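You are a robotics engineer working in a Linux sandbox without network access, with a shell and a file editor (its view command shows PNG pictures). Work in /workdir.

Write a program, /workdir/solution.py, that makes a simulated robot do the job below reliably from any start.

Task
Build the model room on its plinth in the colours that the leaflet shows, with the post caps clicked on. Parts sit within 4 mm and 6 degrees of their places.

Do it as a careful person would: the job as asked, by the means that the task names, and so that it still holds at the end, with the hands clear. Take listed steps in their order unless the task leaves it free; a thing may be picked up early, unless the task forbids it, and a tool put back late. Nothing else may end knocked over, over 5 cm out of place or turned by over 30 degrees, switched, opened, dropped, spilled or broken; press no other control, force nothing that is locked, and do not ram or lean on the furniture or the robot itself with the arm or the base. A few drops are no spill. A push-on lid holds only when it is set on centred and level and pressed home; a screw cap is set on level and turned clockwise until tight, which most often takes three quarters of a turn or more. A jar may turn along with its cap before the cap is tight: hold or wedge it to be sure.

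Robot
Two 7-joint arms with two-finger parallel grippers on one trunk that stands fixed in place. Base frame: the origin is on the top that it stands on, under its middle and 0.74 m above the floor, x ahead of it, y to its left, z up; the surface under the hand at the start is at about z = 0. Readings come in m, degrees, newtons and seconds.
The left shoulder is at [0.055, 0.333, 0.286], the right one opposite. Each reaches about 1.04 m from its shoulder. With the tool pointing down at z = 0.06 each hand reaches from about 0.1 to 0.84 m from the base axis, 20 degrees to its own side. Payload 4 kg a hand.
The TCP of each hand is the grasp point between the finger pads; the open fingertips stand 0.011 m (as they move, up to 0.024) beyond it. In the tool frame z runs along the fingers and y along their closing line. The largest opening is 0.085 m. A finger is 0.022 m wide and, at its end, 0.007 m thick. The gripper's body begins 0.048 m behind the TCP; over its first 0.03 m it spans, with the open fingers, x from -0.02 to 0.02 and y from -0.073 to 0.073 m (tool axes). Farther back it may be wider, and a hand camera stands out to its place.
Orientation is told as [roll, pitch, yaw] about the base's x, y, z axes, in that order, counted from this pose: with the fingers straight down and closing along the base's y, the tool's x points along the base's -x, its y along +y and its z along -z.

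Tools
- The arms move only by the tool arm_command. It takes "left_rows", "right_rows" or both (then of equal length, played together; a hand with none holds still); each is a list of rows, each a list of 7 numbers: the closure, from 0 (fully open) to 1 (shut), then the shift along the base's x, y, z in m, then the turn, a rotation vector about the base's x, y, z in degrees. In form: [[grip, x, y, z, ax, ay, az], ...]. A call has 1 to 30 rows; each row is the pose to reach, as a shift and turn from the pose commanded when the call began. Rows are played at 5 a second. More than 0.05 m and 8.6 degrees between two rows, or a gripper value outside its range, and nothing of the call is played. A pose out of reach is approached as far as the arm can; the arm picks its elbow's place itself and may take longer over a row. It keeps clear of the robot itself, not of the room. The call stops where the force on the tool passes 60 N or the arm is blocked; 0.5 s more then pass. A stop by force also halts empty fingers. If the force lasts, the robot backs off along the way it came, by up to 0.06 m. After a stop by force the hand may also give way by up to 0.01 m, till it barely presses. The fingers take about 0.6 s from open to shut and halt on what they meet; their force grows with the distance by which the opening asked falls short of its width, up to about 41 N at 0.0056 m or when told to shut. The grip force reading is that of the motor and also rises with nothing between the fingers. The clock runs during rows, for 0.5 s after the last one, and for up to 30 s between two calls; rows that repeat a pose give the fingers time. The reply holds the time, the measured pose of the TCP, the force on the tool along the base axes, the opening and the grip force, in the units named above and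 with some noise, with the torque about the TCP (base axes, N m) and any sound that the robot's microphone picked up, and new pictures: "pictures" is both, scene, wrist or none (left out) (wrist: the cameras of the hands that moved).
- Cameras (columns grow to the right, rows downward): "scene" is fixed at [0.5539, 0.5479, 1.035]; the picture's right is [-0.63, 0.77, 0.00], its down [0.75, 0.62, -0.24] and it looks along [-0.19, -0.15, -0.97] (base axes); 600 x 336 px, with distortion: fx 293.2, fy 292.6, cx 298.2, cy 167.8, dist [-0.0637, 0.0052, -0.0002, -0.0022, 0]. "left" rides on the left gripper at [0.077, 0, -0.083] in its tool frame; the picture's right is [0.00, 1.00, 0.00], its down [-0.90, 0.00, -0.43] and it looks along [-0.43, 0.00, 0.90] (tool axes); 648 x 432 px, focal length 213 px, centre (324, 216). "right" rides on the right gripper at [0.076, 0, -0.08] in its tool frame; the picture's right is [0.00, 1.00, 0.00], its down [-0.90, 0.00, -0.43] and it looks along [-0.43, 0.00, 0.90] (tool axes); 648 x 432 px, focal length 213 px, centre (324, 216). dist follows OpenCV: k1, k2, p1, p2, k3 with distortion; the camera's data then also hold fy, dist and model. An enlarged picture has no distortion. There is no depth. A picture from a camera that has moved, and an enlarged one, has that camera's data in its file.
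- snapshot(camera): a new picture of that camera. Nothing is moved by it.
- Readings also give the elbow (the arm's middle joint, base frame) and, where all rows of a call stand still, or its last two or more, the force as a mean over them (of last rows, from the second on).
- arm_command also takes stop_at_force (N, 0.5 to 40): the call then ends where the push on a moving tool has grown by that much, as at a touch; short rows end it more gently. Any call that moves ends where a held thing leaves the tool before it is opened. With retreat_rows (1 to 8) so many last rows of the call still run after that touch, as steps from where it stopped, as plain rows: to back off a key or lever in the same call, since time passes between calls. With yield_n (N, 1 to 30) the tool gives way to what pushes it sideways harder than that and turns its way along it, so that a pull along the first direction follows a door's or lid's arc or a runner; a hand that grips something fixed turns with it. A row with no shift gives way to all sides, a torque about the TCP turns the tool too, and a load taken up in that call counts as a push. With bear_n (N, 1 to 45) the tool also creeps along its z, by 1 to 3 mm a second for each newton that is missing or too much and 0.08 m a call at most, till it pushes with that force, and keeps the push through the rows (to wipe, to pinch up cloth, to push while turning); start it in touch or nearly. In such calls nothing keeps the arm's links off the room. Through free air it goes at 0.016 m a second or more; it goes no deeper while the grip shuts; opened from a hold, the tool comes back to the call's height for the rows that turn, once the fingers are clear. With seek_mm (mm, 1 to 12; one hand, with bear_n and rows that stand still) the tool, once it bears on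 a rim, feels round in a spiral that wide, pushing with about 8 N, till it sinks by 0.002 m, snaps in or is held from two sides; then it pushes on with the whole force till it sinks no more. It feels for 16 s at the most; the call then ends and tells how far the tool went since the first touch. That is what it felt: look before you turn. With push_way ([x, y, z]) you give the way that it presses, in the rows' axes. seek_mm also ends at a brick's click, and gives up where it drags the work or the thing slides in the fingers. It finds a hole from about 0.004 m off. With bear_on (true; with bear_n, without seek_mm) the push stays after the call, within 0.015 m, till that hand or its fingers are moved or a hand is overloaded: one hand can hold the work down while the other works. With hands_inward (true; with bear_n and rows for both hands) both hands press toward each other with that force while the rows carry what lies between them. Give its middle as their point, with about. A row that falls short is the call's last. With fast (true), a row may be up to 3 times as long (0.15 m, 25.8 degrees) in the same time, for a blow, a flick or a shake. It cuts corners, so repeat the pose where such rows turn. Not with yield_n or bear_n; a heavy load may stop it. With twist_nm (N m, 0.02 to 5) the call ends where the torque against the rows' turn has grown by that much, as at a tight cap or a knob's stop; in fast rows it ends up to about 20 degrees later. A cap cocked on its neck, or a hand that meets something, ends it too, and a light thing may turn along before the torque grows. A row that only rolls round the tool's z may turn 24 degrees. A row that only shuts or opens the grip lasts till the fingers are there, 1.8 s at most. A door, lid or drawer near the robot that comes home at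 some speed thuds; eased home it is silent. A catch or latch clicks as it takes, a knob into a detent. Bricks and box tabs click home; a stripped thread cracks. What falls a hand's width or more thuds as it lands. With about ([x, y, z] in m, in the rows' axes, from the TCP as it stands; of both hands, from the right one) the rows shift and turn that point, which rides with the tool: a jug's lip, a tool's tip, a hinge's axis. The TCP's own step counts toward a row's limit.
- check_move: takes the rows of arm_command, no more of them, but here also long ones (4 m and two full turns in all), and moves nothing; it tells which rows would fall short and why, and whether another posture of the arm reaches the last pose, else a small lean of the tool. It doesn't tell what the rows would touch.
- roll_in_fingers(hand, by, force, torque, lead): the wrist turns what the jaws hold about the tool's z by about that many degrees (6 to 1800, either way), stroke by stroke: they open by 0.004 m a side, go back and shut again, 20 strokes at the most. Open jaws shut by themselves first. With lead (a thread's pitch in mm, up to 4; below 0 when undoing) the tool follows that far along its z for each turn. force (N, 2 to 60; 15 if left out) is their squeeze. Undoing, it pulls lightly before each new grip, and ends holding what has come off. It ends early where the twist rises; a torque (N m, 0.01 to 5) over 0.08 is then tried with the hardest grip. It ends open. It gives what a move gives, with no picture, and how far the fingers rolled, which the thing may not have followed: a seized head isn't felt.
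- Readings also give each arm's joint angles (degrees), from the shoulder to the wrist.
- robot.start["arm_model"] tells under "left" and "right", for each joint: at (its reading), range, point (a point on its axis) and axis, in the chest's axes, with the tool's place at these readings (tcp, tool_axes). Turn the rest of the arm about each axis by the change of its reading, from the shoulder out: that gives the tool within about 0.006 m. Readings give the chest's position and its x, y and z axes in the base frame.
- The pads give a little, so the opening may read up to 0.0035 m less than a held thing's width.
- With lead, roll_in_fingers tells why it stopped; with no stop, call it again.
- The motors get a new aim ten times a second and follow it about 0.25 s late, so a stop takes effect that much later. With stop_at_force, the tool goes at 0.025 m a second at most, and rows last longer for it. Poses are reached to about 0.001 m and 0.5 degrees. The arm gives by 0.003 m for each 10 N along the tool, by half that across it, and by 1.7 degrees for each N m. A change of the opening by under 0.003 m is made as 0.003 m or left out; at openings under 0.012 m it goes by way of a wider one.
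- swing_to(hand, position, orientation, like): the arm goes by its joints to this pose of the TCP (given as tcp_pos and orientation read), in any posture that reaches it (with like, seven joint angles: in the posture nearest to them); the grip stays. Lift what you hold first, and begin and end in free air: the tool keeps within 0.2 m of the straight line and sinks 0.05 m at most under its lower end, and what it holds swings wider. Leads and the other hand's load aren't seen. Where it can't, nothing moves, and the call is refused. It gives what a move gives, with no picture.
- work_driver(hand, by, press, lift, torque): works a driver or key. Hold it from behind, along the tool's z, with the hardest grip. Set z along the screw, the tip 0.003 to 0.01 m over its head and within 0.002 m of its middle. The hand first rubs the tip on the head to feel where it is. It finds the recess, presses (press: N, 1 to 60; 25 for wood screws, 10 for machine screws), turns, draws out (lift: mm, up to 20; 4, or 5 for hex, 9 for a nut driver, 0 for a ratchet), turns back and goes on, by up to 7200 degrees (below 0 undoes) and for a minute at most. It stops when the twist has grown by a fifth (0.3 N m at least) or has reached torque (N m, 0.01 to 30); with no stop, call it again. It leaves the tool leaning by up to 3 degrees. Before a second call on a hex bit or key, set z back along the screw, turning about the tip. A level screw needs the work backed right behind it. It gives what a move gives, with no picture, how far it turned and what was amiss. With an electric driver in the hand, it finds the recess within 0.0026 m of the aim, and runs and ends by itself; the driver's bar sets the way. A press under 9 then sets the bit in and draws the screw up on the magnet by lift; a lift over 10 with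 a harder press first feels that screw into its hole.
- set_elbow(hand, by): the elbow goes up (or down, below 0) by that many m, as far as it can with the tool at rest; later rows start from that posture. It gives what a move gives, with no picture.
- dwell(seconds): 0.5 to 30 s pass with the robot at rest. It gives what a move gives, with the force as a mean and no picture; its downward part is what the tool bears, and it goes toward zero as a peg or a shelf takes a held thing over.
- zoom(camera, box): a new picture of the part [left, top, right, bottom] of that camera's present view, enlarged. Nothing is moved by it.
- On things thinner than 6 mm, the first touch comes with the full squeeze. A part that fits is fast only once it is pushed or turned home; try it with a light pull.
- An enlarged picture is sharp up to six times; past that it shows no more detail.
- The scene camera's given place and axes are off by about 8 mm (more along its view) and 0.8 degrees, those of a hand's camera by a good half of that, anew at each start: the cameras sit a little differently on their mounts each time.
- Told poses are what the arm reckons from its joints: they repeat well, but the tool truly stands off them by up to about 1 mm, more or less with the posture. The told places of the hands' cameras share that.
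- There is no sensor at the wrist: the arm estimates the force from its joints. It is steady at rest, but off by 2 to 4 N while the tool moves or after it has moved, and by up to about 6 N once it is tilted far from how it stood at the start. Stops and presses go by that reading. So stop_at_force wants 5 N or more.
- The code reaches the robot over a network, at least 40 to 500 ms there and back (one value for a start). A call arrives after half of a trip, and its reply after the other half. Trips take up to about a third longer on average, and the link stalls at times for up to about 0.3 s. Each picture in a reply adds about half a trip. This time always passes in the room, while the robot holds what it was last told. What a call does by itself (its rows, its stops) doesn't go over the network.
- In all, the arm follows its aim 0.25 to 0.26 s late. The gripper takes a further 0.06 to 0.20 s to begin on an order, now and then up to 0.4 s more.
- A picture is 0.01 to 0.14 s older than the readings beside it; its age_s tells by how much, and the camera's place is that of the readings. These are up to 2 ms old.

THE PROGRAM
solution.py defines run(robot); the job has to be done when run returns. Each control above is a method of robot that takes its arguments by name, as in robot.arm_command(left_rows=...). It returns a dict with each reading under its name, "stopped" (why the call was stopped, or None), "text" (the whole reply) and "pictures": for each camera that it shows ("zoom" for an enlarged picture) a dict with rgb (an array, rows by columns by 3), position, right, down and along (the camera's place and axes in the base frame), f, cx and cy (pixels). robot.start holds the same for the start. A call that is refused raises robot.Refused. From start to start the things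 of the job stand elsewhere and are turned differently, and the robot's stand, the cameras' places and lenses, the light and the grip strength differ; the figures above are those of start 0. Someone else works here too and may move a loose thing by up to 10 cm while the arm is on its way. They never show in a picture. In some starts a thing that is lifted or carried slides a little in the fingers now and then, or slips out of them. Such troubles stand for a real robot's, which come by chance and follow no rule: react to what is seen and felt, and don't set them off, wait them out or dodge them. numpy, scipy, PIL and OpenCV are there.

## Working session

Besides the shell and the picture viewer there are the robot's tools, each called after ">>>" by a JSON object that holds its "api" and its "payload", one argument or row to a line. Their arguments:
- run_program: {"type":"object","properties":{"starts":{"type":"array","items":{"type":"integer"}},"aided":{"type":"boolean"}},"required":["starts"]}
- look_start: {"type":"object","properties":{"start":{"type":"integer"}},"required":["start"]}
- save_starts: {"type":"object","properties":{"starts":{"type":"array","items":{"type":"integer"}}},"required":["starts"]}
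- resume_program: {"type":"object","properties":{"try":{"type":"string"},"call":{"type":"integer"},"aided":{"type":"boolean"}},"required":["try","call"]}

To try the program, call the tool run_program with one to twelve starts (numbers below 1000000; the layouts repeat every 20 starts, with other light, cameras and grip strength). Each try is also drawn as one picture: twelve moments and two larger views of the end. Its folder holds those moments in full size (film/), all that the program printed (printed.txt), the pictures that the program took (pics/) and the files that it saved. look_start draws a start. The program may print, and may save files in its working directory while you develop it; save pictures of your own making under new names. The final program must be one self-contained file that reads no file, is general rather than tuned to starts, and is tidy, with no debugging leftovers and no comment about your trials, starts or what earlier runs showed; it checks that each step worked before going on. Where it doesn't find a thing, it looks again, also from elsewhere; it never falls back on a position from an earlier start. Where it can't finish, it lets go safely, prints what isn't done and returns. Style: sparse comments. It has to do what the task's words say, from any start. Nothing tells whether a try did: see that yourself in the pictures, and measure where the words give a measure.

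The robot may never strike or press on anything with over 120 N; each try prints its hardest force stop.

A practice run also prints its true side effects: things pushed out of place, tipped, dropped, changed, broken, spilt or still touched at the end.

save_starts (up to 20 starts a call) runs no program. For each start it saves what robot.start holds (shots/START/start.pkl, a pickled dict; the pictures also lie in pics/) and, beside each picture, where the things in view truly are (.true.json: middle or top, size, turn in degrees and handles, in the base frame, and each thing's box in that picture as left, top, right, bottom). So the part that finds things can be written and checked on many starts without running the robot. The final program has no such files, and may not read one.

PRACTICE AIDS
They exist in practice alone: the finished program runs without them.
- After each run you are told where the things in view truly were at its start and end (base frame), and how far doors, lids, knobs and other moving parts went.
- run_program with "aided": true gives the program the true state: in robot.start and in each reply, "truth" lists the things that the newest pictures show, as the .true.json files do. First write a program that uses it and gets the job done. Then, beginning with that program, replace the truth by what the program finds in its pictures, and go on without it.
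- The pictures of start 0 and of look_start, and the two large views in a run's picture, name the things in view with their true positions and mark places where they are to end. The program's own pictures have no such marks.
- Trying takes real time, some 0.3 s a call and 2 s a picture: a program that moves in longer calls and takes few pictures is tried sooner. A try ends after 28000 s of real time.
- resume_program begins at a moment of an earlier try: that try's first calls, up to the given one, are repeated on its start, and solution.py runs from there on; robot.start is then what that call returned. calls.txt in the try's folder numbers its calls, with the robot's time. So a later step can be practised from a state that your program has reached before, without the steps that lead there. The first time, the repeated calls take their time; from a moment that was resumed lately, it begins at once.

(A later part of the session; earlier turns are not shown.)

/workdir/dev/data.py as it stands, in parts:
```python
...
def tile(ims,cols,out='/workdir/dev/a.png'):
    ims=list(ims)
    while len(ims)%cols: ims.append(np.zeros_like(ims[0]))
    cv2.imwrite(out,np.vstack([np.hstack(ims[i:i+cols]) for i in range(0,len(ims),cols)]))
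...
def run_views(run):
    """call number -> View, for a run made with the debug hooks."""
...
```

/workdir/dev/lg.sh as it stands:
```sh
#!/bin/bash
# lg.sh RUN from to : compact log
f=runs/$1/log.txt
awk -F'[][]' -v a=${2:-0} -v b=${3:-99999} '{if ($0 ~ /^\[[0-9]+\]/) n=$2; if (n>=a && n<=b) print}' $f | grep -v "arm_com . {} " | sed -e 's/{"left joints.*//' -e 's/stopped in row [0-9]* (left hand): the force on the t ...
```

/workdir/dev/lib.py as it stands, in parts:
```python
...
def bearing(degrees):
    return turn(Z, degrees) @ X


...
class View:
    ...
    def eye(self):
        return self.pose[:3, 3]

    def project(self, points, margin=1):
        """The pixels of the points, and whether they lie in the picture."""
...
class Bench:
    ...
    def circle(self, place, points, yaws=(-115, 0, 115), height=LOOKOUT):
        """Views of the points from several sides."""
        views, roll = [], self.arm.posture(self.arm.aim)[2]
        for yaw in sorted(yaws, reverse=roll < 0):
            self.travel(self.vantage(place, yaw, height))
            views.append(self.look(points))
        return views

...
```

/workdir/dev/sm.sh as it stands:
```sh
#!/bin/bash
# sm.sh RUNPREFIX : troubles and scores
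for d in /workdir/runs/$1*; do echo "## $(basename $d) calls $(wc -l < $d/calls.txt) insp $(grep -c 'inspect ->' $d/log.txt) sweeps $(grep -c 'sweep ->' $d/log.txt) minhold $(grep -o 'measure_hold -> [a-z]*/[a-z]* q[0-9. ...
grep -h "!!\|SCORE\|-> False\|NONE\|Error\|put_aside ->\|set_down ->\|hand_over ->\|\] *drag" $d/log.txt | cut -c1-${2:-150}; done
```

>>> {"api": "run_program", "payload": {
  "starts": [21,33,20,37,38,40,41,43,44,46,47,48],
  "aided": true
}}

```text
start 21: the program ran to its end; ended at 1150 s after 595 calls; force stops 0; side effects: none; picture: runs/029_start21/film.png
truly, at the start (base frame, m): model plinth middle [0.246, 0.408, 0.011], turned -180.0 degrees; grooved post middle [0.17, 0.214, 0.085], turned -90.0 degrees; grooved post middle [0.17, 0.16, 0.085], turned -90.0 degrees; grooved post middle [0.17, 0.106, 0.085], turned -90.0 degrees; green dado panel middle [0.031, 0.638, 0.029], turned -86.0 degrees; blue dado panel middle [-0.013, 0.635, 0.029], turned -86.0 degrees; dado rail middle [0.055, 0.16, 0.015], turned -90.0 degrees; dado rail middle [0.01, 0.16, 0.015], turned -90.0 degrees; yellow window wall middle [0.162, 0.647, 0.042], turned -86.0 degrees; pink clock wall middle [0.075, 0.641, 0.042], turned -86.0 degrees; post cap middle [0.11, 0.216, 0.017], turned -90.0 degrees; post cap middle [0.126, 0.15, 0.017], turned -70.0 degrees; teal t-shirt middle [0.383, 0.599, 0.032], its own corners (two of the hem, then the upper outer ends) [[0.304, 0.595, 0.001], [0.376, 0.603, 0.001], [0.432, 0.501, 0.001], [0.328, 0.676, 0.001]], the middle of its top edge [0.467, 0.577, 0.005], 20% lying open; folded teal t-shirt middle [0.33, 0.025, 0.031], turned -89.0 degrees; folded teal t-shirt middle [0.34,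 0.029, 0.01], turned -91.0 degrees; roller sleeve middle [0.325, -0.175, 0.051], turned -90.0 degrees
truly, at the end (base frame, m): model plinth middle [0.348, 0.382, 0.011], turned 178.0 degrees; grooved post middle [0.274, 0.313, 0.08], turned -2.0 degrees; grooved post middle [0.418, 0.307, 0.08], turned 88.0 degrees; grooved post middle [0.423, 0.451, 0.08], turned -92.0 degrees; green dado panel middle [0.346, 0.31, 0.043], turned 178.0 degrees; blue dado panel middle [0.421, 0.379, 0.043], turned 88.0 degrees; dado rail middle [0.421, 0.379, 0.071], turned 88.0 degrees; dado rail middle [0.346, 0.31, 0.071], turned -2.0 degrees; yellow window wall middle [0.346, 0.31, 0.112], turned 178.0 degrees; pink clock wall middle [0.42, 0.379, 0.112], turned 88.0 degrees; post cap middle [0.418, 0.307, 0.157], turned -77.0 degrees; post cap middle [0.423, 0.451, 0.157], turned -162.0 degrees; post cap middle [0.274, 0.313, 0.157], turned -2.0 degrees; roller frame middle [0.362, -0.39, 0.093], turned 0.0 degrees; roller sleeve middle [0.325, -0.175, 0.051], turned -90.0 degrees; flanged roller hub middle [0.305, -0.29, 0.009], turned -90.0 degrees
blue dado panel: the dado has shifted too far in the fingers
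blue dado panel: the part slipped out of the fingers
green dado panel: the part slipped out of the fingers
green dado panel: the right hand did not get where it was sent
The model room is built.

start 33: the program ran to its end; ended at 1165 s after 530 calls; force stops 0; side effects: none; picture: runs/029_start33/film.png
truly, at the start (base frame, m): model plinth middle [0.342, 0.341, 0.011], turned 88.0 degrees; grooved post middle [0.28, 0.536, 0.085], turned 90.0 degrees; grooved post middle [0.28, 0.59, 0.085], turned 90.0 degrees; grooved post middle [0.28, 0.644, 0.085], turned 90.0 degrees; green dado panel middle [0.39, 0.107, 0.029], turned 90.0 degrees; blue dado panel middle [0.434, 0.107, 0.029], turned 90.0 degrees; dado rail middle [0.395, 0.497, 0.007], turned 180.0 degrees; dado rail middle [0.479, 0.673, 0.006], turned 85.0 degrees; yellow window wall middle [0.258, 0.106, 0.042], turned 90.0 degrees; pink clock wall middle [0.346, 0.107, 0.042], turned 90.0 degrees; post cap middle [0.34, 0.534, 0.017], turned 90.0 degrees; post cap middle [0.473, 0.567, 0.009], turned 137.0 degrees; post cap middle [0.34, 0.646, 0.017], turned 90.0 degrees; grey window wall middle [0.302, 0.107, 0.042], turned 90.0 degrees; post rack middle [0.355, 0.59, 0.014], turned 90.0 degrees; wall panel rack middle [0.346, 0.107, 0.01], turned 90.0 degrees
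truly, at the end (base frame, m): model plinth middle [0.381, 0.333, 0.011], turned 88.0 degrees; grooved post middle [0.45, 0.259, 0.08], turned 178.0 degrees; grooved post middle [0.306, 0.264, 0.08], turned -2.0 degrees; grooved post middle [0.311, 0.408, 0.08], turned -2.0 degrees; green dado panel middle [0.309, 0.335, 0.043], turned -92.0 degrees; blue dado panel middle [0.378, 0.261, 0.043], turned 178.0 degrees; dado rail middle [0.378, 0.261, 0.071], turned 178.0 degrees; dado rail middle [0.309, 0.336, 0.071], turned 88.0 degrees; yellow window wall middle [0.309, 0.335, 0.112], turned -92.0 degrees; pink clock wall middle [0.377, 0.261, 0.112], turned 178.0 degrees; post cap middle [0.306, 0.264, 0.157], turned 72.0 degrees; post cap middle [0.45, 0.259, 0.157], turned 105.0 degrees; post cap middle [0.311, 0.408, 0.157], turned 3.0 degrees; dose collar middle [0.23, -0.255, 0.007], turned 90.0 degrees; grey window wall middle [0.303, 0.107, 0.042], turned 90.0 degrees; plunger knob middle [0.227, -0.18, 0.013], turned 90.0 degrees
blue dado panel: the part slipped out of the fingers
The model room is built.

start 20: the program ran to its end; ended at 863 s after 459 calls; force stops 0; side effects: none; picture: runs/029_start20/film.png
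truly, at the start (base frame, m): model plinth middle [0.314, 0.338, 0.011], turned -12.0 degrees; grooved post middle [0.33, 0.536, 0.085], turned 90.0 degrees; grooved post middle [0.33, 0.59, 0.085], turned 90.0 degrees; grooved post middle [0.33, 0.644, 0.085], turned 90.0 degrees; green dado panel middle [0.442, 0.068, 0.029], turned 75.0 degrees; blue dado panel middle [0.484, 0.057, 0.029], turned 75.0 degrees; dado rail middle [0.445, 0.59, 0.015], turned 90.0 degrees; dado rail middle [0.49, 0.59, 0.015], turned 90.0 degrees; yellow window wall middle [0.314, 0.101, 0.042], turned 75.0 degrees; pink clock wall middle [0.399, 0.079, 0.042], turned 75.0 degrees; post cap middle [0.375, 0.536, 0.017], turned -103.0 degrees; post cap middle [0.29, 0.503, 0.009], turned -59.0 degrees; post cap middle [0.39, 0.646, 0.017], turned 90.0 degrees; grey window wall middle [0.357, 0.09, 0.042], turned 75.0 degrees; wall panel rack middle [0.399, 0.079, 0.01], turned 75.0 degrees; folded teal t-shirt middle [0.17, 0.725, 0.031], turned 91.0 degrees
truly, at the end (base frame, m): model plinth middle [0.376, 0.339, 0.011], turned -13.0 degrees; grooved post middle [0.29, 0.285, 0.08], turned 77.0 degrees; grooved post middle [0.462, 0.394, 0.08], turned 78.0 degrees; grooved post middle [0.321, 0.425, 0.08], turned -102.0 degrees; green dado panel middle [0.391, 0.409, 0.043], turned 167.0 degrees; blue dado panel middle [0.305, 0.355, 0.043], turned 78.0 degrees; dado rail middle [0.391, 0.41, 0.071], turned -13.0 degrees; dado rail middle [0.306, 0.355, 0.071], turned 77.0 degrees; yellow window wall middle [0.391, 0.409, 0.112], turned 168.0 degrees; pink clock wall middle [0.306, 0.355, 0.112], turned 78.0 degrees; post cap middle [0.321, 0.425, 0.157], turned -26.0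 degrees; post cap middle [0.29, 0.285, 0.157], turned 138.0 degrees; post cap middle [0.462, 0.394, 0.157], turned 92.0 degrees; dose collar middle [0.28, -0.255, 0.007], turned 90.0 degrees; plunger knob middle [0.277, -0.18, 0.013], turned 90.0 degrees; stirring paddle middle [0.135, -0.245, 0.061], turned 90.0 degrees
The model room is built.

start 37: the program ran to its end; ended at 881 s after 474 calls; force stops 0; side effects: none; picture: runs/029_start37/film.png
truly, at the start (base frame, m): model plinth middle [0.341, 0.36, 0.011], turned -155.0 degrees; grooved post middle [0.28, 0.536, 0.085], turned 90.0 degrees; grooved post middle [0.28, 0.59, 0.085], turned 90.0 degrees; grooved post middle [0.28, 0.644, 0.085], turned 90.0 degrees; green dado panel middle [0.406, 0.075, 0.029], turned 93.0 degrees; blue dado panel middle [0.45, 0.077, 0.029], turned 93.0 degrees; dado rail middle [0.395, 0.59, 0.015], turned 90.0 degrees; dado rail middle [0.44, 0.59, 0.015], turned 90.0 degrees; yellow window wall middle [0.274, 0.068, 0.042], turned 93.0 degrees; pink clock wall middle [0.362, 0.072, 0.042], turned 93.0 degrees; post cap middle [0.324, 0.546, 0.017], turned 32.0 degrees; post cap middle [0.358, 0.601, 0.017], turned -135.0 degrees; post cap middle [0.34, 0.646, 0.017], turned 90.0 degrees; grey window wall middle [0.318, 0.07, 0.042], turned 93.0 degrees; post rack middle [0.355, 0.59, 0.014], turned 90.0 degrees; wall panel rack middle [0.362, 0.072, 0.01], turned 93.0 degrees
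truly, at the end (base frame, m): model plinth middle [0.341, 0.36, 0.011], turned -155.0 degrees; grooved post middle [0.437, 0.326, 0.08], turned 25.0 degrees; grooved post middle [0.376, 0.456, 0.08], turned 25.0 degrees; grooved post middle [0.307, 0.264, 0.08], turned 115.0 degrees; green dado panel middle [0.372, 0.295, 0.043], turned -154.0 degrees; blue dado panel middle [0.407, 0.391, 0.043], turned 115.0 degrees; dado rail middle [0.373, 0.295, 0.071], turned 25.0 degrees; dado rail middle [0.407, 0.391, 0.071], turned -65.0 degrees; yellow window wall middle [0.372, 0.296, 0.112], turned -155.0 degrees; pink clock wall middle [0.407, 0.391, 0.112], turned 115.0 degrees; post cap middle [0.307, 0.264, 0.157], turned 61.0 degrees; post cap middle [0.376, 0.456, 0.157], turned -156.0 degrees; post cap middle [0.437, 0.326, 0.157], turned 145.0 degrees; dose collar middle [0.23, -0.255, 0.007], turned 90.0 degrees; plunger knob middle [0.227, -0.18, 0.013], turned 90.0 degrees; grey window wall middle [0.318, 0.07, 0.042], turned 93.0 degrees
green dado panel: the part slipped out of the fingers
The model room is built.

start 38: the program ran to its end; ended at 999 s after 460 calls; force stops 0; side effects: none; picture: runs/029_start38/film.png
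truly, at the start (base frame, m): model plinth middle [0.231, 0.378, 0.011], turned 96.0 degrees; grooved post middle [0.28, 0.536, 0.085], turned 90.0 degrees; grooved post middle [0.28, 0.59, 0.085], turned 90.0 degrees; grooved post middle [0.28, 0.644, 0.085], turned 90.0 degrees; green dado panel middle [0.38, 0.076, 0.029], turned 64.0 degrees; blue dado panel middle [0.419, 0.057, 0.029], turned 64.0 degrees; dado rail middle [0.439, 0.496, 0.007], turned 3.0 degrees; dado rail middle [0.426, 0.675, 0.014], turned -148.0 degrees; yellow window wall middle [0.261, 0.134, 0.042], turned 64.0 degrees; pink clock wall middle [0.34, 0.095, 0.042], turned 64.0 degrees; post cap middle [0.236, 0.517, 0.009], turned -178.0 degrees; post cap middle [0.473, 0.536, 0.012], turned -2.0 degrees; post cap middle [0.34, 0.515, 0.017], turned -138.0 degrees; folded teal t-shirt middle [0.12, 0.725, 0.031], turned 91.0 degrees; roller sleeve middle [0.125, 0.925, 0.051], turned 90.0 degrees; folded teal t-shirt middle [0.11, 0.721, 0.01], turned 89.0 degrees
truly, at the end (base frame, m): model plinth middle [0.374, 0.348, 0.011], turned 95.0 degrees; grooved post middle [0.309, 0.27, 0.08], turned -85.0 degrees; grooved post middle [0.296, 0.413, 0.08], turned -85.0 degrees; grooved post middle [0.452, 0.282, 0.08], turned 4.0 degrees; green dado panel middle [0.302, 0.341, 0.043], turned 95.0 degrees; blue dado panel middle [0.38, 0.276, 0.043], turned -175.0 degrees; dado rail middle [0.38, 0.276, 0.071], turned 5.0 degrees; dado rail middle [0.302, 0.341, 0.071], turned -85.0 degrees; yellow window wall middle [0.303, 0.341, 0.112], turned 95.0 degrees; pink clock wall middle [0.381, 0.276, 0.112], turned -175.0 degrees; post cap middle [0.452, 0.282, 0.157], turned 172.0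 degrees; post cap middle [0.296, 0.413, 0.157], turned -147.0 degrees; post cap middle [0.309, 0.27, 0.157], turned -90.0 degrees; dose collar middle [0.23, -0.255, 0.007], turned 90.0 degrees; grey window wall middle [0.301, 0.115, 0.042], turned 64.0 degrees; plunger knob middle [0.227, -0.18, 0.013], turned 90.0 degrees
The model room is built.

start 40: the program ran to its end; ended at 978 s after 461 calls; force stops 0; side effects: none; picture: runs/029_start40/film.png
truly, at the start (base frame, m): model plinth middle [0.314, 0.338, 0.011], turned -12.0 degrees; grooved post middle [0.33, 0.536, 0.085], turned 90.0 degrees; grooved post middle [0.33, 0.59, 0.085], turned 90.0 degrees; grooved post middle [0.33, 0.644, 0.085], turned 90.0 degrees; green dado panel middle [0.442, 0.068, 0.029], turned 75.0 degrees; blue dado panel middle [0.484, 0.057, 0.029], turned 75.0 degrees; dado rail middle [0.445, 0.59, 0.015], turned 90.0 degrees; dado rail middle [0.49, 0.59, 0.015], turned 90.0 degrees; yellow window wall middle [0.314, 0.101, 0.042], turned 75.0 degrees; pink clock wall middle [0.399, 0.079, 0.042], turned 75.0 degrees; post cap middle [0.375, 0.536, 0.017], turned -103.0 degrees; post cap middle [0.29, 0.503, 0.009], turned -59.0 degrees; post cap middle [0.39, 0.646, 0.017], turned 90.0 degrees; post rack middle [0.405, 0.59, 0.014], turned 90.0 degrees; grey window wall middle [0.357, 0.09, 0.042], turned 75.0 degrees; wall panel rack middle [0.399, 0.079, 0.01], turned 75.0 degrees
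truly, at the end (base frame, m): model plinth middle [0.384, 0.343, 0.011], turned -12.0 degrees; grooved post middle [0.469, 0.398, 0.08], turned -12.0 degrees; grooved post middle [0.298, 0.288, 0.08], turned -102.0 degrees; grooved post middle [0.328, 0.428, 0.08], turned -12.0 degrees; green dado panel middle [0.399, 0.414, 0.043], turned 168.0 degrees; blue dado panel middle [0.313, 0.358, 0.043], turned 78.0 degrees; dado rail middle [0.399, 0.413, 0.071], turned -12.0 degrees; dado rail middle [0.313, 0.357, 0.071], turned 78.0 degrees; yellow window wall middle [0.398, 0.413, 0.112], turned 168.0 degrees; pink clock wall middle [0.313, 0.358, 0.112], turned 78.0 degrees; post cap middle [0.328, 0.428, 0.157], turned 155.0 degrees; post cap middle [0.298, 0.288, 0.157], turned -41.0 degrees; post cap middle [0.469, 0.398, 0.157], turned 48.0 degrees; dose collar middle [0.28, -0.255, 0.007], turned 90.0 degrees; plunger knob middle [0.277, -0.18, 0.013], turned 90.0 degrees; stirring paddle middle [0.135, -0.245, 0.061], turned 90.0 degrees
The model room is built.

start 41: the program ran to its end; ended at 1426 s after 672 calls; force stops 0; side effects: none; picture: runs/029_start41/film.png
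truly, at the start (base frame, m): model plinth middle [0.246, 0.408, 0.011], turned -180.0 degrees; grooved post middle [0.17, 0.214, 0.085], turned -90.0 degrees; grooved post middle [0.17, 0.16, 0.085], turned -90.0 degrees; grooved post middle [0.17, 0.106, 0.085], turned -90.0 degrees; green dado panel middle [0.031, 0.638, 0.029], turned -86.0 degrees; blue dado panel middle [-0.013, 0.635, 0.029], turned -86.0 degrees; dado rail middle [0.055, 0.16, 0.015], turned -90.0 degrees; dado rail middle [0.01, 0.16, 0.015], turned -90.0 degrees; yellow window wall middle [0.162, 0.647, 0.042], turned -86.0 degrees; pink clock wall middle [0.075, 0.641, 0.042], turned -86.0 degrees; post cap middle [0.11, 0.216, 0.017], turned -90.0 degrees; post cap middle [0.126, 0.15, 0.017], turned -70.0 degrees; teal t-shirt middle [0.383, 0.599, 0.032], its own corners (two of the hem, then the upper outer ends) [[0.304, 0.595, 0.001], [0.376, 0.603, 0.001], [0.432, 0.501, 0.001], [0.328, 0.676, 0.001]], the middle of its top edge [0.467, 0.577, 0.005], 20% lying open; folded teal t-shirt middle [0.33, 0.025, 0.031], turned -89.0 degrees; folded teal t-shirt middle [0.34, 0.029, 0.01], turned -91.0 degrees; leaflet middle [0.647, 0.355, 0.133], turned -92.0 degrees
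truly, at the end (base frame, m): model plinth middle [0.355, 0.376, 0.011], turned 178.0 degrees; grooved post middle [0.28, 0.307, 0.08], turned -2.0 degrees; grooved post middle [0.424, 0.301, 0.08], turned 87.0 degrees; grooved post middle [0.43, 0.445, 0.08], turned 88.0 degrees; green dado panel middle [0.352, 0.304, 0.043], turned 178.0 degrees; blue dado panel middle [0.427, 0.373, 0.043], turned 88.0 degrees; dado rail middle [0.427, 0.373, 0.071], turned -92.0 degrees; dado rail middle [0.353, 0.304, 0.071], turned -2.0 degrees; yellow window wall middle [0.353, 0.304, 0.112], turned 178.0 degrees; pink clock wall middle [0.427, 0.373, 0.112], turned 88.0 degrees; post cap middle [0.424, 0.301, 0.157], turned 73.0 degrees; post cap middle [0.28, 0.307, 0.157], turned -27.0 degrees; post cap middle [0.43, 0.445, 0.157], turned 13.0 degrees; roller frame middle [0.362, -0.39, 0.093], turned 0.0 degrees; roller sleeve middle [0.325, -0.175, 0.051], turned -90.0 degrees; flanged roller hub middle [0.305, -0.29, 0.009], turned -90.0 degrees
blue dado panel: no blue dado was found
blue dado panel: no blue dado was found
blue dado panel: no blue dado was found
The model room is built.

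start 43: the program ran to its end; ended at 1161 s after 523 calls; force stops 0; side effects: none; picture: runs/029_start43/film.png
truly, at the start (base frame, m): model plinth middle [0.355, 0.353, 0.011], turned 29.0 degrees; grooved post middle [0.28, 0.536, 0.085], turned 90.0 degrees; grooved post middle [0.28, 0.59, 0.085], turned 90.0 degrees; grooved post middle [0.28, 0.644, 0.085], turned 90.0 degrees; green dado panel middle [0.4, 0.077, 0.029], turned 105.0 degrees; blue dado panel middle [0.442, 0.088, 0.029], turned 105.0 degrees; dado rail middle [0.395, 0.59, 0.015], turned 90.0 degrees; dado rail middle [0.44, 0.59, 0.015], turned 90.0 degrees; yellow window wall middle [0.273, 0.042, 0.042], turned 105.0 degrees; pink clock wall middle [0.358, 0.065, 0.042], turned 105.0 degrees; post cap middle [0.34, 0.534, 0.017], turned 90.0 degrees; post cap middle [0.354, 0.58, 0.017], turned 71.0 degrees; post cap middle [0.357, 0.629, 0.017], turned -132.0 degrees; grey window wall middle [0.315, 0.054, 0.042], turned 105.0 degrees; wall panel rack middle [0.358, 0.065, 0.01], turned 105.0 degrees; post rack middle [0.355, 0.59, 0.014], turned 90.0 degrees
truly, at the end (base frame, m): model plinth middle [0.379, 0.281, 0.011], turned 31.0 degrees; grooved post middle [0.28, 0.306, 0.08], turned 31.0 degrees; grooved post middle [0.404, 0.379, 0.08], turned -59.0 degrees; grooved post middle [0.353, 0.182, 0.08], turned -149.0 degrees; green dado panel middle [0.342, 0.343, 0.043], turned -149.0 degrees; blue dado panel middle [0.317, 0.244, 0.043], turned -60.0 degrees; dado rail middle [0.342, 0.343, 0.071], turned 31.0 degrees; dado rail middle [0.317, 0.245, 0.071], turned -60.0 degrees; yellow window wall middle [0.342, 0.343, 0.112], turned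 -149.0 degrees; pink clock wall middle [0.317, 0.245, 0.112], turned 121.0 degrees; post cap middle [0.404, 0.379, 0.157], turned 89.0 degrees; post cap middle [0.353, 0.182, 0.157], turned -3.0 degrees; post cap middle [0.28, 0.306, 0.157], turned 124.0 degrees; dose collar middle [0.23, -0.255, 0.007], turned 90.0 degrees; plunger knob middle [0.227, -0.18, 0.013], turned 90.0 degrees; barrel cap middle [0.16, -0.22, 0.009], turned 90.0 degrees
pink clock wall: the wall has shifted too far in the fingers
pink clock wall: the part slipped out of the fingers
pink clock wall: the part slipped out of the fingers
The model room is built.

start 44: the program ran to its end; ended at 820 s after 454 calls; force stops 0; side effects: none; picture: runs/029_start44/film.png
truly, at the start (base frame, m): model plinth middle [0.366, 0.36, 0.011], turned -138.0 degrees; grooved post middle [0.28, 0.536, 0.085], turned 90.0 degrees; grooved post middle [0.28, 0.59, 0.085], turned 90.0 degrees; grooved post middle [0.28, 0.644, 0.085], turned 90.0 degrees; green dado panel middle [0.403, 0.077, 0.029], turned 85.0 degrees; blue dado panel middle [0.447, 0.073, 0.029], turned 85.0 degrees; dado rail middle [0.395, 0.59, 0.015], turned 90.0 degrees; dado rail middle [0.44, 0.59, 0.015], turned 90.0 degrees; yellow window wall middle [0.272, 0.088, 0.042], turned 85.0 degrees; pink clock wall middle [0.359, 0.08, 0.042], turned 85.0 degrees; post cap middle [0.34, 0.534, 0.017], turned 90.0 degrees; post cap middle [0.34, 0.59, 0.017], turned 90.0 degrees; post cap middle [0.34, 0.646, 0.017], turned 90.0 degrees; grey window wall middle [0.316, 0.084, 0.042], turned 85.0 degrees; wall panel rack middle [0.359, 0.08, 0.01], turned 85.0 degrees; post rack middle [0.355, 0.59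, 0.014], turned 90.0 degrees
truly, at the end (base frame, m): model plinth middle [0.366, 0.36, 0.011], turned -138.0 degrees; grooved post middle [0.468, 0.355, 0.08], turned 42.0 degrees; grooved post middle [0.372, 0.461, 0.08], turned -138.0 degrees; grooved post middle [0.361, 0.258, 0.08], turned -138.0 degrees; green dado panel middle [0.415, 0.306, 0.043], turned -138.0 degrees; blue dado panel middle [0.42, 0.408, 0.043], turned 132.0 degrees; dado rail middle [0.415, 0.306, 0.071], turned 42.0 degrees; dado rail middle [0.42, 0.408, 0.071], turned -48.0 degrees; yellow window wall middle [0.415, 0.306, 0.112], turned -138.0 degrees; pink clock wall middle [0.42, 0.408, 0.112], turned -48.0 degrees; post cap middle [0.468, 0.355, 0.157], turned -33.0 degrees; post cap middle [0.372, 0.461, 0.157], turned 42.0 degrees; post cap middle [0.361, 0.258, 0.157], turned 102.0 degrees; dose collar middle [0.23, -0.255, 0.007], turned 90.0 degrees; plunger knob middle [0.227, -0.18, 0.013], turned 90.0 degrees; grey window wall middle [0.316, 0.084, 0.042], turned 85.0 degrees
The model room is built.

start 46: the program ran to its end; ended at 978 s after 460 calls; force stops 0; side effects: none; picture: runs/029_start46/film.png
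truly, at the start (base frame, m): model plinth middle [0.322, 0.36, 0.011], turned 155.0 degrees; grooved post middle [0.293, 0.552, 0.085], turned 83.0 degrees; grooved post middle [0.3, 0.605, 0.085], turned 83.0 degrees; grooved post middle [0.307, 0.659, 0.085], turned 83.0 degrees; green dado panel middle [0.401, 0.108, 0.029], turned 109.0 degrees; blue dado panel middle [0.442, 0.122, 0.029], turned 109.0 degrees; dado rail middle [0.42, 0.635, 0.015], turned 83.0 degrees; dado rail middle [0.459, 0.585, 0.015], turned 83.0 degrees; yellow window wall middle [0.276, 0.065, 0.042], turned 109.0 degrees; pink clock wall middle [0.359, 0.094, 0.042], turned 109.0 degrees; post cap middle [0.378, 0.602, 0.017], turned 83.0 degrees; post cap middle [0.404, 0.536, 0.017], turned -43.0 degrees; post cap middle [0.367, 0.653, 0.017], turned 83.0 degrees; folded teal t-shirt middle [0.12, 0.725, 0.031], turned 91.0 degrees; roller sleeve middle [0.125, 0.925, 0.051], turned 90.0 degrees; folded teal t-shirt middle [0.11, 0.721, 0.01], turned 89.0 degrees
truly, at the end (base frame, m): model plinth middle [0.381, 0.358, 0.011], turned 155.0 degrees; grooved post middle [0.416, 0.263, 0.08], turned -115.0 degrees; grooved post middle [0.477, 0.393, 0.08], turned 155.0 degrees; grooved post middle [0.286, 0.323, 0.08], turned -25.0 degrees; green dado panel middle [0.351, 0.293, 0.043], turned 155.0 degrees; blue dado panel middle [0.447, 0.328, 0.043], turned -115.0 degrees; dado rail middle [0.447, 0.328, 0.071], turned 65.0 degrees; dado rail middle [0.35, 0.293, 0.071], turned -25.0 degrees; yellow window wall middle [0.351, 0.293, 0.112], turned 155.0 degrees; pink clock wall middle [0.446, 0.328, 0.112], turned 65.0 degrees; post cap middle [0.477, 0.393, 0.157],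 turned 103.0 degrees; post cap middle [0.416, 0.263, 0.157], turned -113.0 degrees; post cap middle [0.286, 0.323, 0.157], turned 88.0 degrees; dose collar middle [0.23, -0.255, 0.007], turned 90.0 degrees; plunger knob middle [0.227, -0.18, 0.013], turned 90.0 degrees; grey window wall middle [0.317, 0.08, 0.042], turned 109.0 degrees
The model room is built.

start 47: the program ran to its end; ended at 850 s after 465 calls; force stops 0; side effects: none; picture: runs/029_start47/film.png
truly, at the start (base frame, m): model plinth middle [0.365, 0.381, 0.011], turned 86.0 degrees; grooved post middle [0.28, 0.536, 0.085], turned 90.0 degrees; grooved post middle [0.28, 0.59, 0.085], turned 90.0 degrees; grooved post middle [0.28, 0.644, 0.085], turned 90.0 degrees; green dado panel middle [0.413, 0.134, 0.029], turned 84.0 degrees; blue dado panel middle [0.457, 0.129, 0.029], turned 84.0 degrees; dado rail middle [0.395, 0.59, 0.015], turned 90.0 degrees; dado rail middle [0.44, 0.59, 0.015], turned 90.0 degrees; yellow window wall middle [0.282, 0.147, 0.042], turned 84.0 degrees; pink clock wall middle [0.37, 0.138, 0.042], turned 84.0 degrees; post cap middle [0.34, 0.534, 0.017], turned 90.0 degrees; post cap middle [0.331, 0.605, 0.017], turned -87.0 degrees; post cap middle [0.348, 0.659, 0.017], turned 4.0 degrees; grey window wall middle [0.326, 0.143, 0.042], turned 84.0 degrees; wall panel rack middle [0.37, 0.138, 0.01], turned 84.0 degrees; folded teal t-shirt middle [0.12, 0.725, 0.031], turned 91.0 degrees
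truly, at the end (base frame, m): model plinth middle [0.365, 0.381, 0.011], turned 86.0 degrees; grooved post middle [0.433, 0.305, 0.08], turned 87.0 degrees; grooved post middle [0.289, 0.314, 0.08], turned -3.0 degrees; grooved post middle [0.298, 0.458, 0.08], turned 86.0 degrees; green dado panel middle [0.293, 0.386, 0.043], turned 86.0 degrees; blue dado panel middle [0.361, 0.309, 0.043], turned 177.0 degrees; dado rail middle [0.294, 0.386, 0.071], turned 86.0 degrees; dado rail middle [0.361, 0.309, 0.071], turned -4.0 degrees; yellow window wall middle [0.293, 0.386, 0.112], turned -93.0 degrees; pink clock wall middle [0.361, 0.309, 0.112], turned 176.0 degrees; post cap middle [0.289, 0.314, 0.157], turned -19.0 degrees; post cap middle [0.433, 0.305, 0.157], turned -91.0 degrees; post cap middle [0.298, 0.458, 0.157], turned -134.0 degrees; grey window wall middle [0.326, 0.143, 0.042], turned 84.0 degrees; dose collar middle [0.23, -0.255, 0.007], turned 90.0 degrees; plunger knob middle [0.227, -0.18, 0.013], turned 90.0 degrees
The model room is built.

start 48: the program ran to its end; ended at 863 s after 478 calls; force stops 0; side effects: none; picture: runs/029_start48/film.png
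truly, at the start (base frame, m): model plinth middle [0.345, 0.358, 0.011], turned -119.0 degrees; grooved post middle [0.28, 0.536, 0.085], turned 90.0 degrees; grooved post middle [0.28, 0.59, 0.085], turned 90.0 degrees; grooved post middle [0.28, 0.644, 0.085], turned 90.0 degrees; green dado panel middle [0.377, 0.083, 0.029], turned 99.0 degrees; blue dado panel middle [0.42, 0.09, 0.029], turned 99.0 degrees; dado rail middle [0.395, 0.59, 0.015], turned 90.0 degrees; dado rail middle [0.44, 0.59, 0.015], turned 90.0 degrees; yellow window wall middle [0.246, 0.061, 0.042], turned 99.0 degrees; pink clock wall middle [0.333, 0.075, 0.042], turned 99.0 degrees; post cap middle [0.354, 0.55, 0.017], turned -11.0 degrees; post cap middle [0.34, 0.59, 0.017], turned 90.0 degrees; post cap middle [0.335, 0.684, 0.009], turned -44.0 degrees; post rack middle [0.355, 0.59, 0.014], turned 90.0 degrees; grey window wall middle [0.29, 0.068, 0.042], turned 99.0 degrees; wall panel rack middle [0.333, 0.075, 0.01], turned 99.0 degrees
truly, at the end (base frame, m): model plinth middle [0.345, 0.358, 0.011], turned -119.0 degrees; grooved post middle [0.443, 0.386, 0.08], turned -29.0 degrees; grooved post middle [0.373, 0.26, 0.08], turned -119.0 degrees; grooved post middle [0.317, 0.456, 0.08], turned -29.0 degrees; green dado panel middle [0.408, 0.323, 0.043], turned -119.0 degrees; blue dado panel middle [0.38, 0.421, 0.043], turned 151.0 degrees; dado rail middle [0.408, 0.323, 0.071], turned -119.0 degrees; dado rail middle [0.38, 0.421, 0.071], turned -29.0 degrees; yellow window wall middle [0.408, 0.324, 0.112], turned -119.0 degrees; pink clock wall middle [0.38, 0.421, 0.112], turned 151.0 degrees; post cap middle [0.317, 0.456, 0.157], turned -55.0 degrees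; post cap middle [0.443, 0.386, 0.157], turned -164.0 degrees; post cap middle [0.373, 0.26, 0.157], turned -43.0 degrees; dose collar middle [0.23, -0.255, 0.007], turned 90.0 degrees; plunger knob middle [0.227, -0.18, 0.013], turned 90.0 degrees; barrel cap middle [0.16, -0.22, 0.009], turned 90.0 degrees
green dado panel: the part slipped out of the fingers
The model room is built.
```

```bash
cd /workdir
dev/sm.sh 029 150 | grep -v "^## \|\] drag" | grep -v "SCORE" | head -40; dev/sm.sh 029 150 | grep SCORE | cut -d' ' -f6-; grep -h "find_plinth ->\|drag" runs/029_start43/log.txt | cut -c1-150
```

```text
[169]  slide_in -> False tcp(421.3,380.4,200.3) seat(420.7,379.8,76.1) (0.024,) true(421,388,161)y87t15
[177]   !! measure_hold Askew('the dado has shifted too far in the fingers')
[182]  !! put_aside Dropped('the part slipped out of the fingers')
[207]  hand_over -> w0.056 0.0059
[257]  !! do Dropped('the part slipped out of the fingers')
[361]  slide_in -> False tcp(354.6,310.1,174.4) seat(354.8,309.9,93.6) (0,) true(344,311,151)y-3t3
[371]  slide_in -> False tcp(353.5,309.9,175.3) seat(354.1,309.7,94.3) (0,) true(344,311,152)y-3t3
[57]  plant -> False tcp(308.8,265.0,143.2) seat(308.6,268.0,130.1) () true(308,259,102)y91t6
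[150]  !! do Dropped('the part slipped out of the fingers')
[287]  hand_over -> w0.028 0.012
[306]  slide_in -> False tcp(309.3,335.4,166.3) seat(309.2,335.4,91.1) (0,) true(309,337,149)y-92t175
[168]  !! do Dropped('the part slipped out of the fingers')
[214]  !! do Trouble('no blue dado was found')
[273]  !! do Trouble('no blue dado was found')
[332]  !! do Trouble('no blue dado was found')
[294]   !! measure_hold Askew('the wall has shifted too far in the fingers')
[297]  !! put_aside Dropped('the part slipped out of the fingers')
[314]   !! hand_over Dropped('the part slipped out of the fingers')
[339]  hand_over -> w0.0828 0.006
[250]  slide_in -> False tcp(292.4,387.4,172.0) seat(292.7,386.6,91.8) (0,) true(293,387,152)y86t3
[175]   !! slide_in Dropped('the part slipped out of the fingers')
1.1/0 1.1/0 0.4/0 0.9/0 1.2/0 0.3/0 1.5/0 0.3/0 1.2/0 1.2/0 1.2/0 0.6/0
0.8/0 0.6/0 0.7/0 1.2/0 0.5/0 1.2/0 0.5/0 0.5/0 0.5/0 0.9/0 0.8/0 0.9/0
0.7/0 0.8/0 0.6/0 0.5/0 0.5/0 0.5/0 0.5/180 1.5/0 0.5/0 0.9/0 0.9/0 0.8/0
0.9/0 0.9/0 0.4/0 0.9/0 0.6/0 0.9/0 1.6/0 0.9/0 1.4/0 1.0/0 1.0/0 0.6/0
0.5/0 0.5/0 0.5/0 0.4/0 0.8/0 0.4/0 0.8/0 0.8/0 1.0/0 0.7/0 0.7/0 0.7/0
0.7/0 0.6/0 0.8/0 0.6/0 0.6/0 1.1/0 0.4/0 0.6/0 1.1/0 0.8/0 0.8/0 0.9/0
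0.7/0 0.7/0 0.7/0 0.5/0 0.5/0 0.5/0 0.5/0 0.5/0 0.5/0 0.9/0 0.9/0 0.9/0
0.4/0 0.9/0 1.4/0 0.3/0 0.3/0 1.1/0 0.3/0 1.1/0 0.3/0 0.7/0 1.0/0 1.5/0
0.5/0 0.5/0 1.0/0 0.5/0 1.0/0 0.5/0 1.0/0 0.5/0 1.0/0 0.7/0 0.7/0 1.1/0
0.7/0 0.7/0 0.4/0 0.9/0 0.5/0 0.9/0 0.6/0 0.5/0 0.5/0 0.9/0 0.9/0 0.6/0
0.9/0 0.3/0 1.5/0 1.0/0 0.2/0 1.0/0 0.8/0 1.0/0 0.2/0 1.0/0 0.6/0 1.5/0
0.1/0 0.1/0 0.1/0 0.1/0 0.1/0 0.1/0 0.1/0 0.1/0 0.9/0 0.5/0 0.5/0 0.5/0
[26] drag (427.9,368.6,46.0) pitch0 by(21.5,4.7,0.0)
[31] find_plinth -> (352.2,285.2,-0.2) true(352,285,0)y30t0
[31] drag (426.3,273.8,45.8) pitch0 by(29.7,-4.6,0.0)
[38] find_plinth -> (378.2,280.5,-0.0) true(378,281,0)y31t0
```

```bash
cd /workdir; dev/lg.sh 029_start41 0 30 420 | head -3; dev/lg.sh 029_start41 125 200 330 | grep -v "measure_pegs" | head -24; echo; dev/lg.sh 029_start41 330 375 200 | head -12; echo; awk -F'[][]' '$2>=255 && $2<=264' runs/029_start21/moves.txt | cut -c1-150;  dev/lg.sh 029_start21 250 290 200 | head -14
```

```text
[126]  find_in_place -> off(0.3,0.0,0.4)t0.1 seat(280.1,307.4,85.0) true(280,307,85)y-2t0
[126] do =========== post 3 t=328 cpu=66
[132]  inspect -> 
       cap/gol q1.09 s0.88 n153 (96.0,72.2,12.1)y-1.0t33.6 true(96,72,13)y15t32
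       post/whi q0.95 s0.77 n254 (169.9,106.3,89.7)y0.3t0.0 true(170,106,90)y-90t0
       cap/gol q0.99 s0.78 n128 (125.8,150.2,15.2)y0.0t0.0 true(126,150,17)y-70t0
[132]  pick post/whi q0.95 s0.77 n254 (169.9,106.3,89.7)y0.3t0.0 true(170,106,90)y-90t0 grip(0,0,44) pitch0 cost0.0 open38
[137]  pick -> w0.022
[142]  measure_hold -> post/whi q0.77 s0.62 n156 (429.7,447.9,123.2)y-91.8t0.3 true(430,448,123)y88t0 hold(0.5,0.2,43.9)(0.1,-0.1,0.1)
[147]   measure_hold -> post/whi q0.79 s0.64 n133 (428.7,441.7,103.0)y-92.3t0.4 true(429,441,103)y88t0 hold(0.8,-0.1,43.9)(0.1,-0.2,0.1)
[149]  plant -> True tcp(429.4,443.5,128.8) seat(429.0,445.1,129.3) () true(430,444,85)y88t1
[157]  find_in_place -> off(-0.1,-0.1,-0.5)t0.1 seat(429.4,445.1,85.1) true(430,445,85)y88t0
[157] do =========== blue dado panel t=405 cpu=74
[172]  sweep -> cap/go1.07(126,150) wall/ye0.97(162,647) cap/go0.80(124,199) rail/wh0.67(563,504) rail/wh0.64(553,212) wall/pi0.63(62,608) dado/gr0.62(18,654) rail/wh0.60(560,430) cap/go0.56(197,602) rail/wh0.51(598,580) rail/wh0.49(292,24) rail/wh0.44(562,317) rail/wh0.42(542,269) cap/go0.33(338,-126) rail/wh0.32(302,60) cap/go
[186]  sweep -> rail/wh0.66(553,214) rail/wh0.61(562,504) rail/wh0.59(650,6) dado/gr0.55(20,648) cap/go0.55(164,606) rail/wh0.49(293,20) wall/ye0.48(146,607) rail/wh0.48(649,12) rail/wh0.47(593,555) cap/go0.43(108,708) rail/wh0.42(263,838) rail/wh0.42(560,379) rail/wh0.35(311,-6) cap/go0.35(242,559) cap/go0.32(360,873)
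[200]  sweep -> cap/go1.01(125,201) cap/go0.99(134,150) cap/go0.96(96,73) wall/ye0.96(162,647) dado/gr0.85(22,636) wall/pi0.66(41,631) rail/wh0.66(564,504) rail/wh0.64(553,213) rail/wh0.62(560,432) cap/go0.54(619,372) cap/go0.47(646,335) cap/go0.47(338,-100) cap/go0.45(200,599) rail/wh0.44(560,516) rail/wh0.43(554,447) rail/wh0.

[332]  sweep -> cap/go1.11(110,217) rail/wh0.70(553,214) wall/ye0.70(163,649) wall/pi0.61(79,670) rail/wh0.60(560,434) rail/wh0.59(564,507) rail/wh0.47(556,444) rail/wh0.44(264,833) rail/wh0.42(549,26
[332]  !! do Trouble('no blue dado was found')
[335] do =========== blue dado panel t=832 cpu=302
[341]  inspect -> 
       dado/gre q1.05 s0.87 n280 (30.9,638.2,28.5)y-86.1t0.0 true(31,638,29)y-86t0
       wall/pin q1.05 s0.78 n428 (74.8,641.3,41.3)y-86.1t0.0 true(75,641,42)y-86t0
       dado/blu q1.01 s0.82 n288 (-13.0,635.2,27.9)y93.9t0.0 true(-13,635,29)y-86t0
[341]  pick dado/blu q1.01 s0.82 n288 (-13.0,635.2,27.9)y93.9t0.0 true(-13,635,29)y-86t0 grip(0,0,20) pitch0 cost1.2 open22
[346]  pick -> w0.0061
[351]  measure_hold -> dado/blu q1.04 s0.89 n105 (386.2,372.4,197.9)y87.3t0.2 true(387,372,198)y87t0 hold(-0.3,0.7,19.2)(-0.1,-0.4,-0.2)
[351]  measure_pegs -> (-71.8,72.1) (-72.1,-72.2)
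[360]  slide_in -> True tcp(427.3,373.5,85.6) seat(427.3,373.2,62.3) (0.024,) true(427,374,67)y88t0

[255] arm l stop=7 (31.2,640.5,64.1) F (0.7,-0.4,2.1) w 0.014   J(-90,26,8,130,-9,24,11)
[256] arm l  (31.3,640.5,64.2) F (-0.5,0.6,0.4) w 0.0059   J(-89,26,8,131,-8,23,10)
[257] arm l  (31.1,640.1,92.4) F (0.7,-0.9,-1.4) w 0.0   J(-88,22,10,129,-7,29,9)
[258] arm r  (360.3,-330.1,330.4) F (0.4,2.4,-1.3) w 0.0458 the held thing left the tool; the commanded pose is now the measured o  J(23,-2,23,104,0,7
[259] arm r  (359.7,-329.7,330.2) F (0.2,2.5,-1.0) w 0.0458   J(23,-2,22,104,1,78,-7)
[260] arm l  (31.0,640.1,92.0) F (0.7,-0.8,-1.7) w 0.0101   J(-88,22,10,129,-7,29,9)
[261] arm l  (31.3,639.5,205.8) F (-0.6,-0.3,-1.3) w 0.0101   J(-84,8,13,119,-2,53,4)
[262] arm l  (30.8,639.6,205.2) F (0.7,0.8,-0.5) w 0.0101   J(-93,8,3,119,-1,53,116)
[264] arm l  (31.1,639.7,204.7) F (0.0,0.8,0.3) w 0.0101   J(-84,8,14,119,-3,53,4)
[251]  inspect -> 
       wall/pin q1.03 s0.78 n432 (74.7,642.9,42.5)y-86.3t0.0 true(75,641,42)y-86t0
       dado/gre q0.91 s0.76 n354 (31.2,640.2,29.1)y93.7t0.0 true(31,638,29)y-86t0
[251]  pick dado/gre q0.91 s0.76 n354 (31.2,640.2,29.1)y93.7t0.0 true(31,638,29)y-86t0 grip(0,0,35) pitch0 cost3.9 open14
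[256]  pick -> w0.0059
[257]  !! do Dropped('the part slipped out of the fingers')
[258]  > arm r  (360.3,-330.1,330.4) F (0.4,2.4,-1.3) w 0.0458 the held thing left the tool; the commanded pose is now the measured o 
[261] do =========== green dado panel t=589 cpu=87
[267]  inspect -> 
       wall/pin q1.00 s0.77 n412 (74.9,642.7,42.7)y-86.3t0.0 true(75,641,42)y-86t0
       dado/gre q0.92 s0.77 n354 (30.8,638.0,28.5)y-86.2t0.0 true(30,636,29)y-86t0
[267]  pick dado/gre q0.92 s0.77 n354 (30.8,638.0,28.5)y-86.2t0.0 true(30,636,29)y-86t0 grip(0,0,35) pitch0 cost3.9 open14
[272]  pick -> w0.0059
[276]  measure_hold -> dado/gre q0.90 s0.76 n85 (347.2,356.0,193.7)y178.0t0.6 true(346,356,194)y178t0 hold(-0.6,-0.8,38.8)(0.1,-0.4,0.0)
```

```bash
cd /workdir/dev; cat > t46.py <<'E'
from data import *
V=run_views('029_start41')
ims=[]
for n,v in V.items():
    px,ins=v.project(np.array([[0,0,0.0],[0,0,.1]]),30)
    if ins.all() and v.f[0]<300 and np.linalg.norm(v.eye[:2])<.33:
        im=v.rgb[...,::-1].copy()
        for z in (0,.05,.1,.15,.2):
            ring=np.array([.025*bearing(a)+z*Z for a in range(0,360,10)])
            p,i=v.project(ring)
            for q in p[i]: cv2.circle(im,tuple(int(x) for x in q),1,(0,0,255),-1)
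        cv2.putText(im,str(n),(5,20),0,.6,(0,255,0)); ims.append(im)
print(len(ims)); tile([ims[0],ims[len(ims)//2]],2)
E
python3 t46.py
```

```text
4
```

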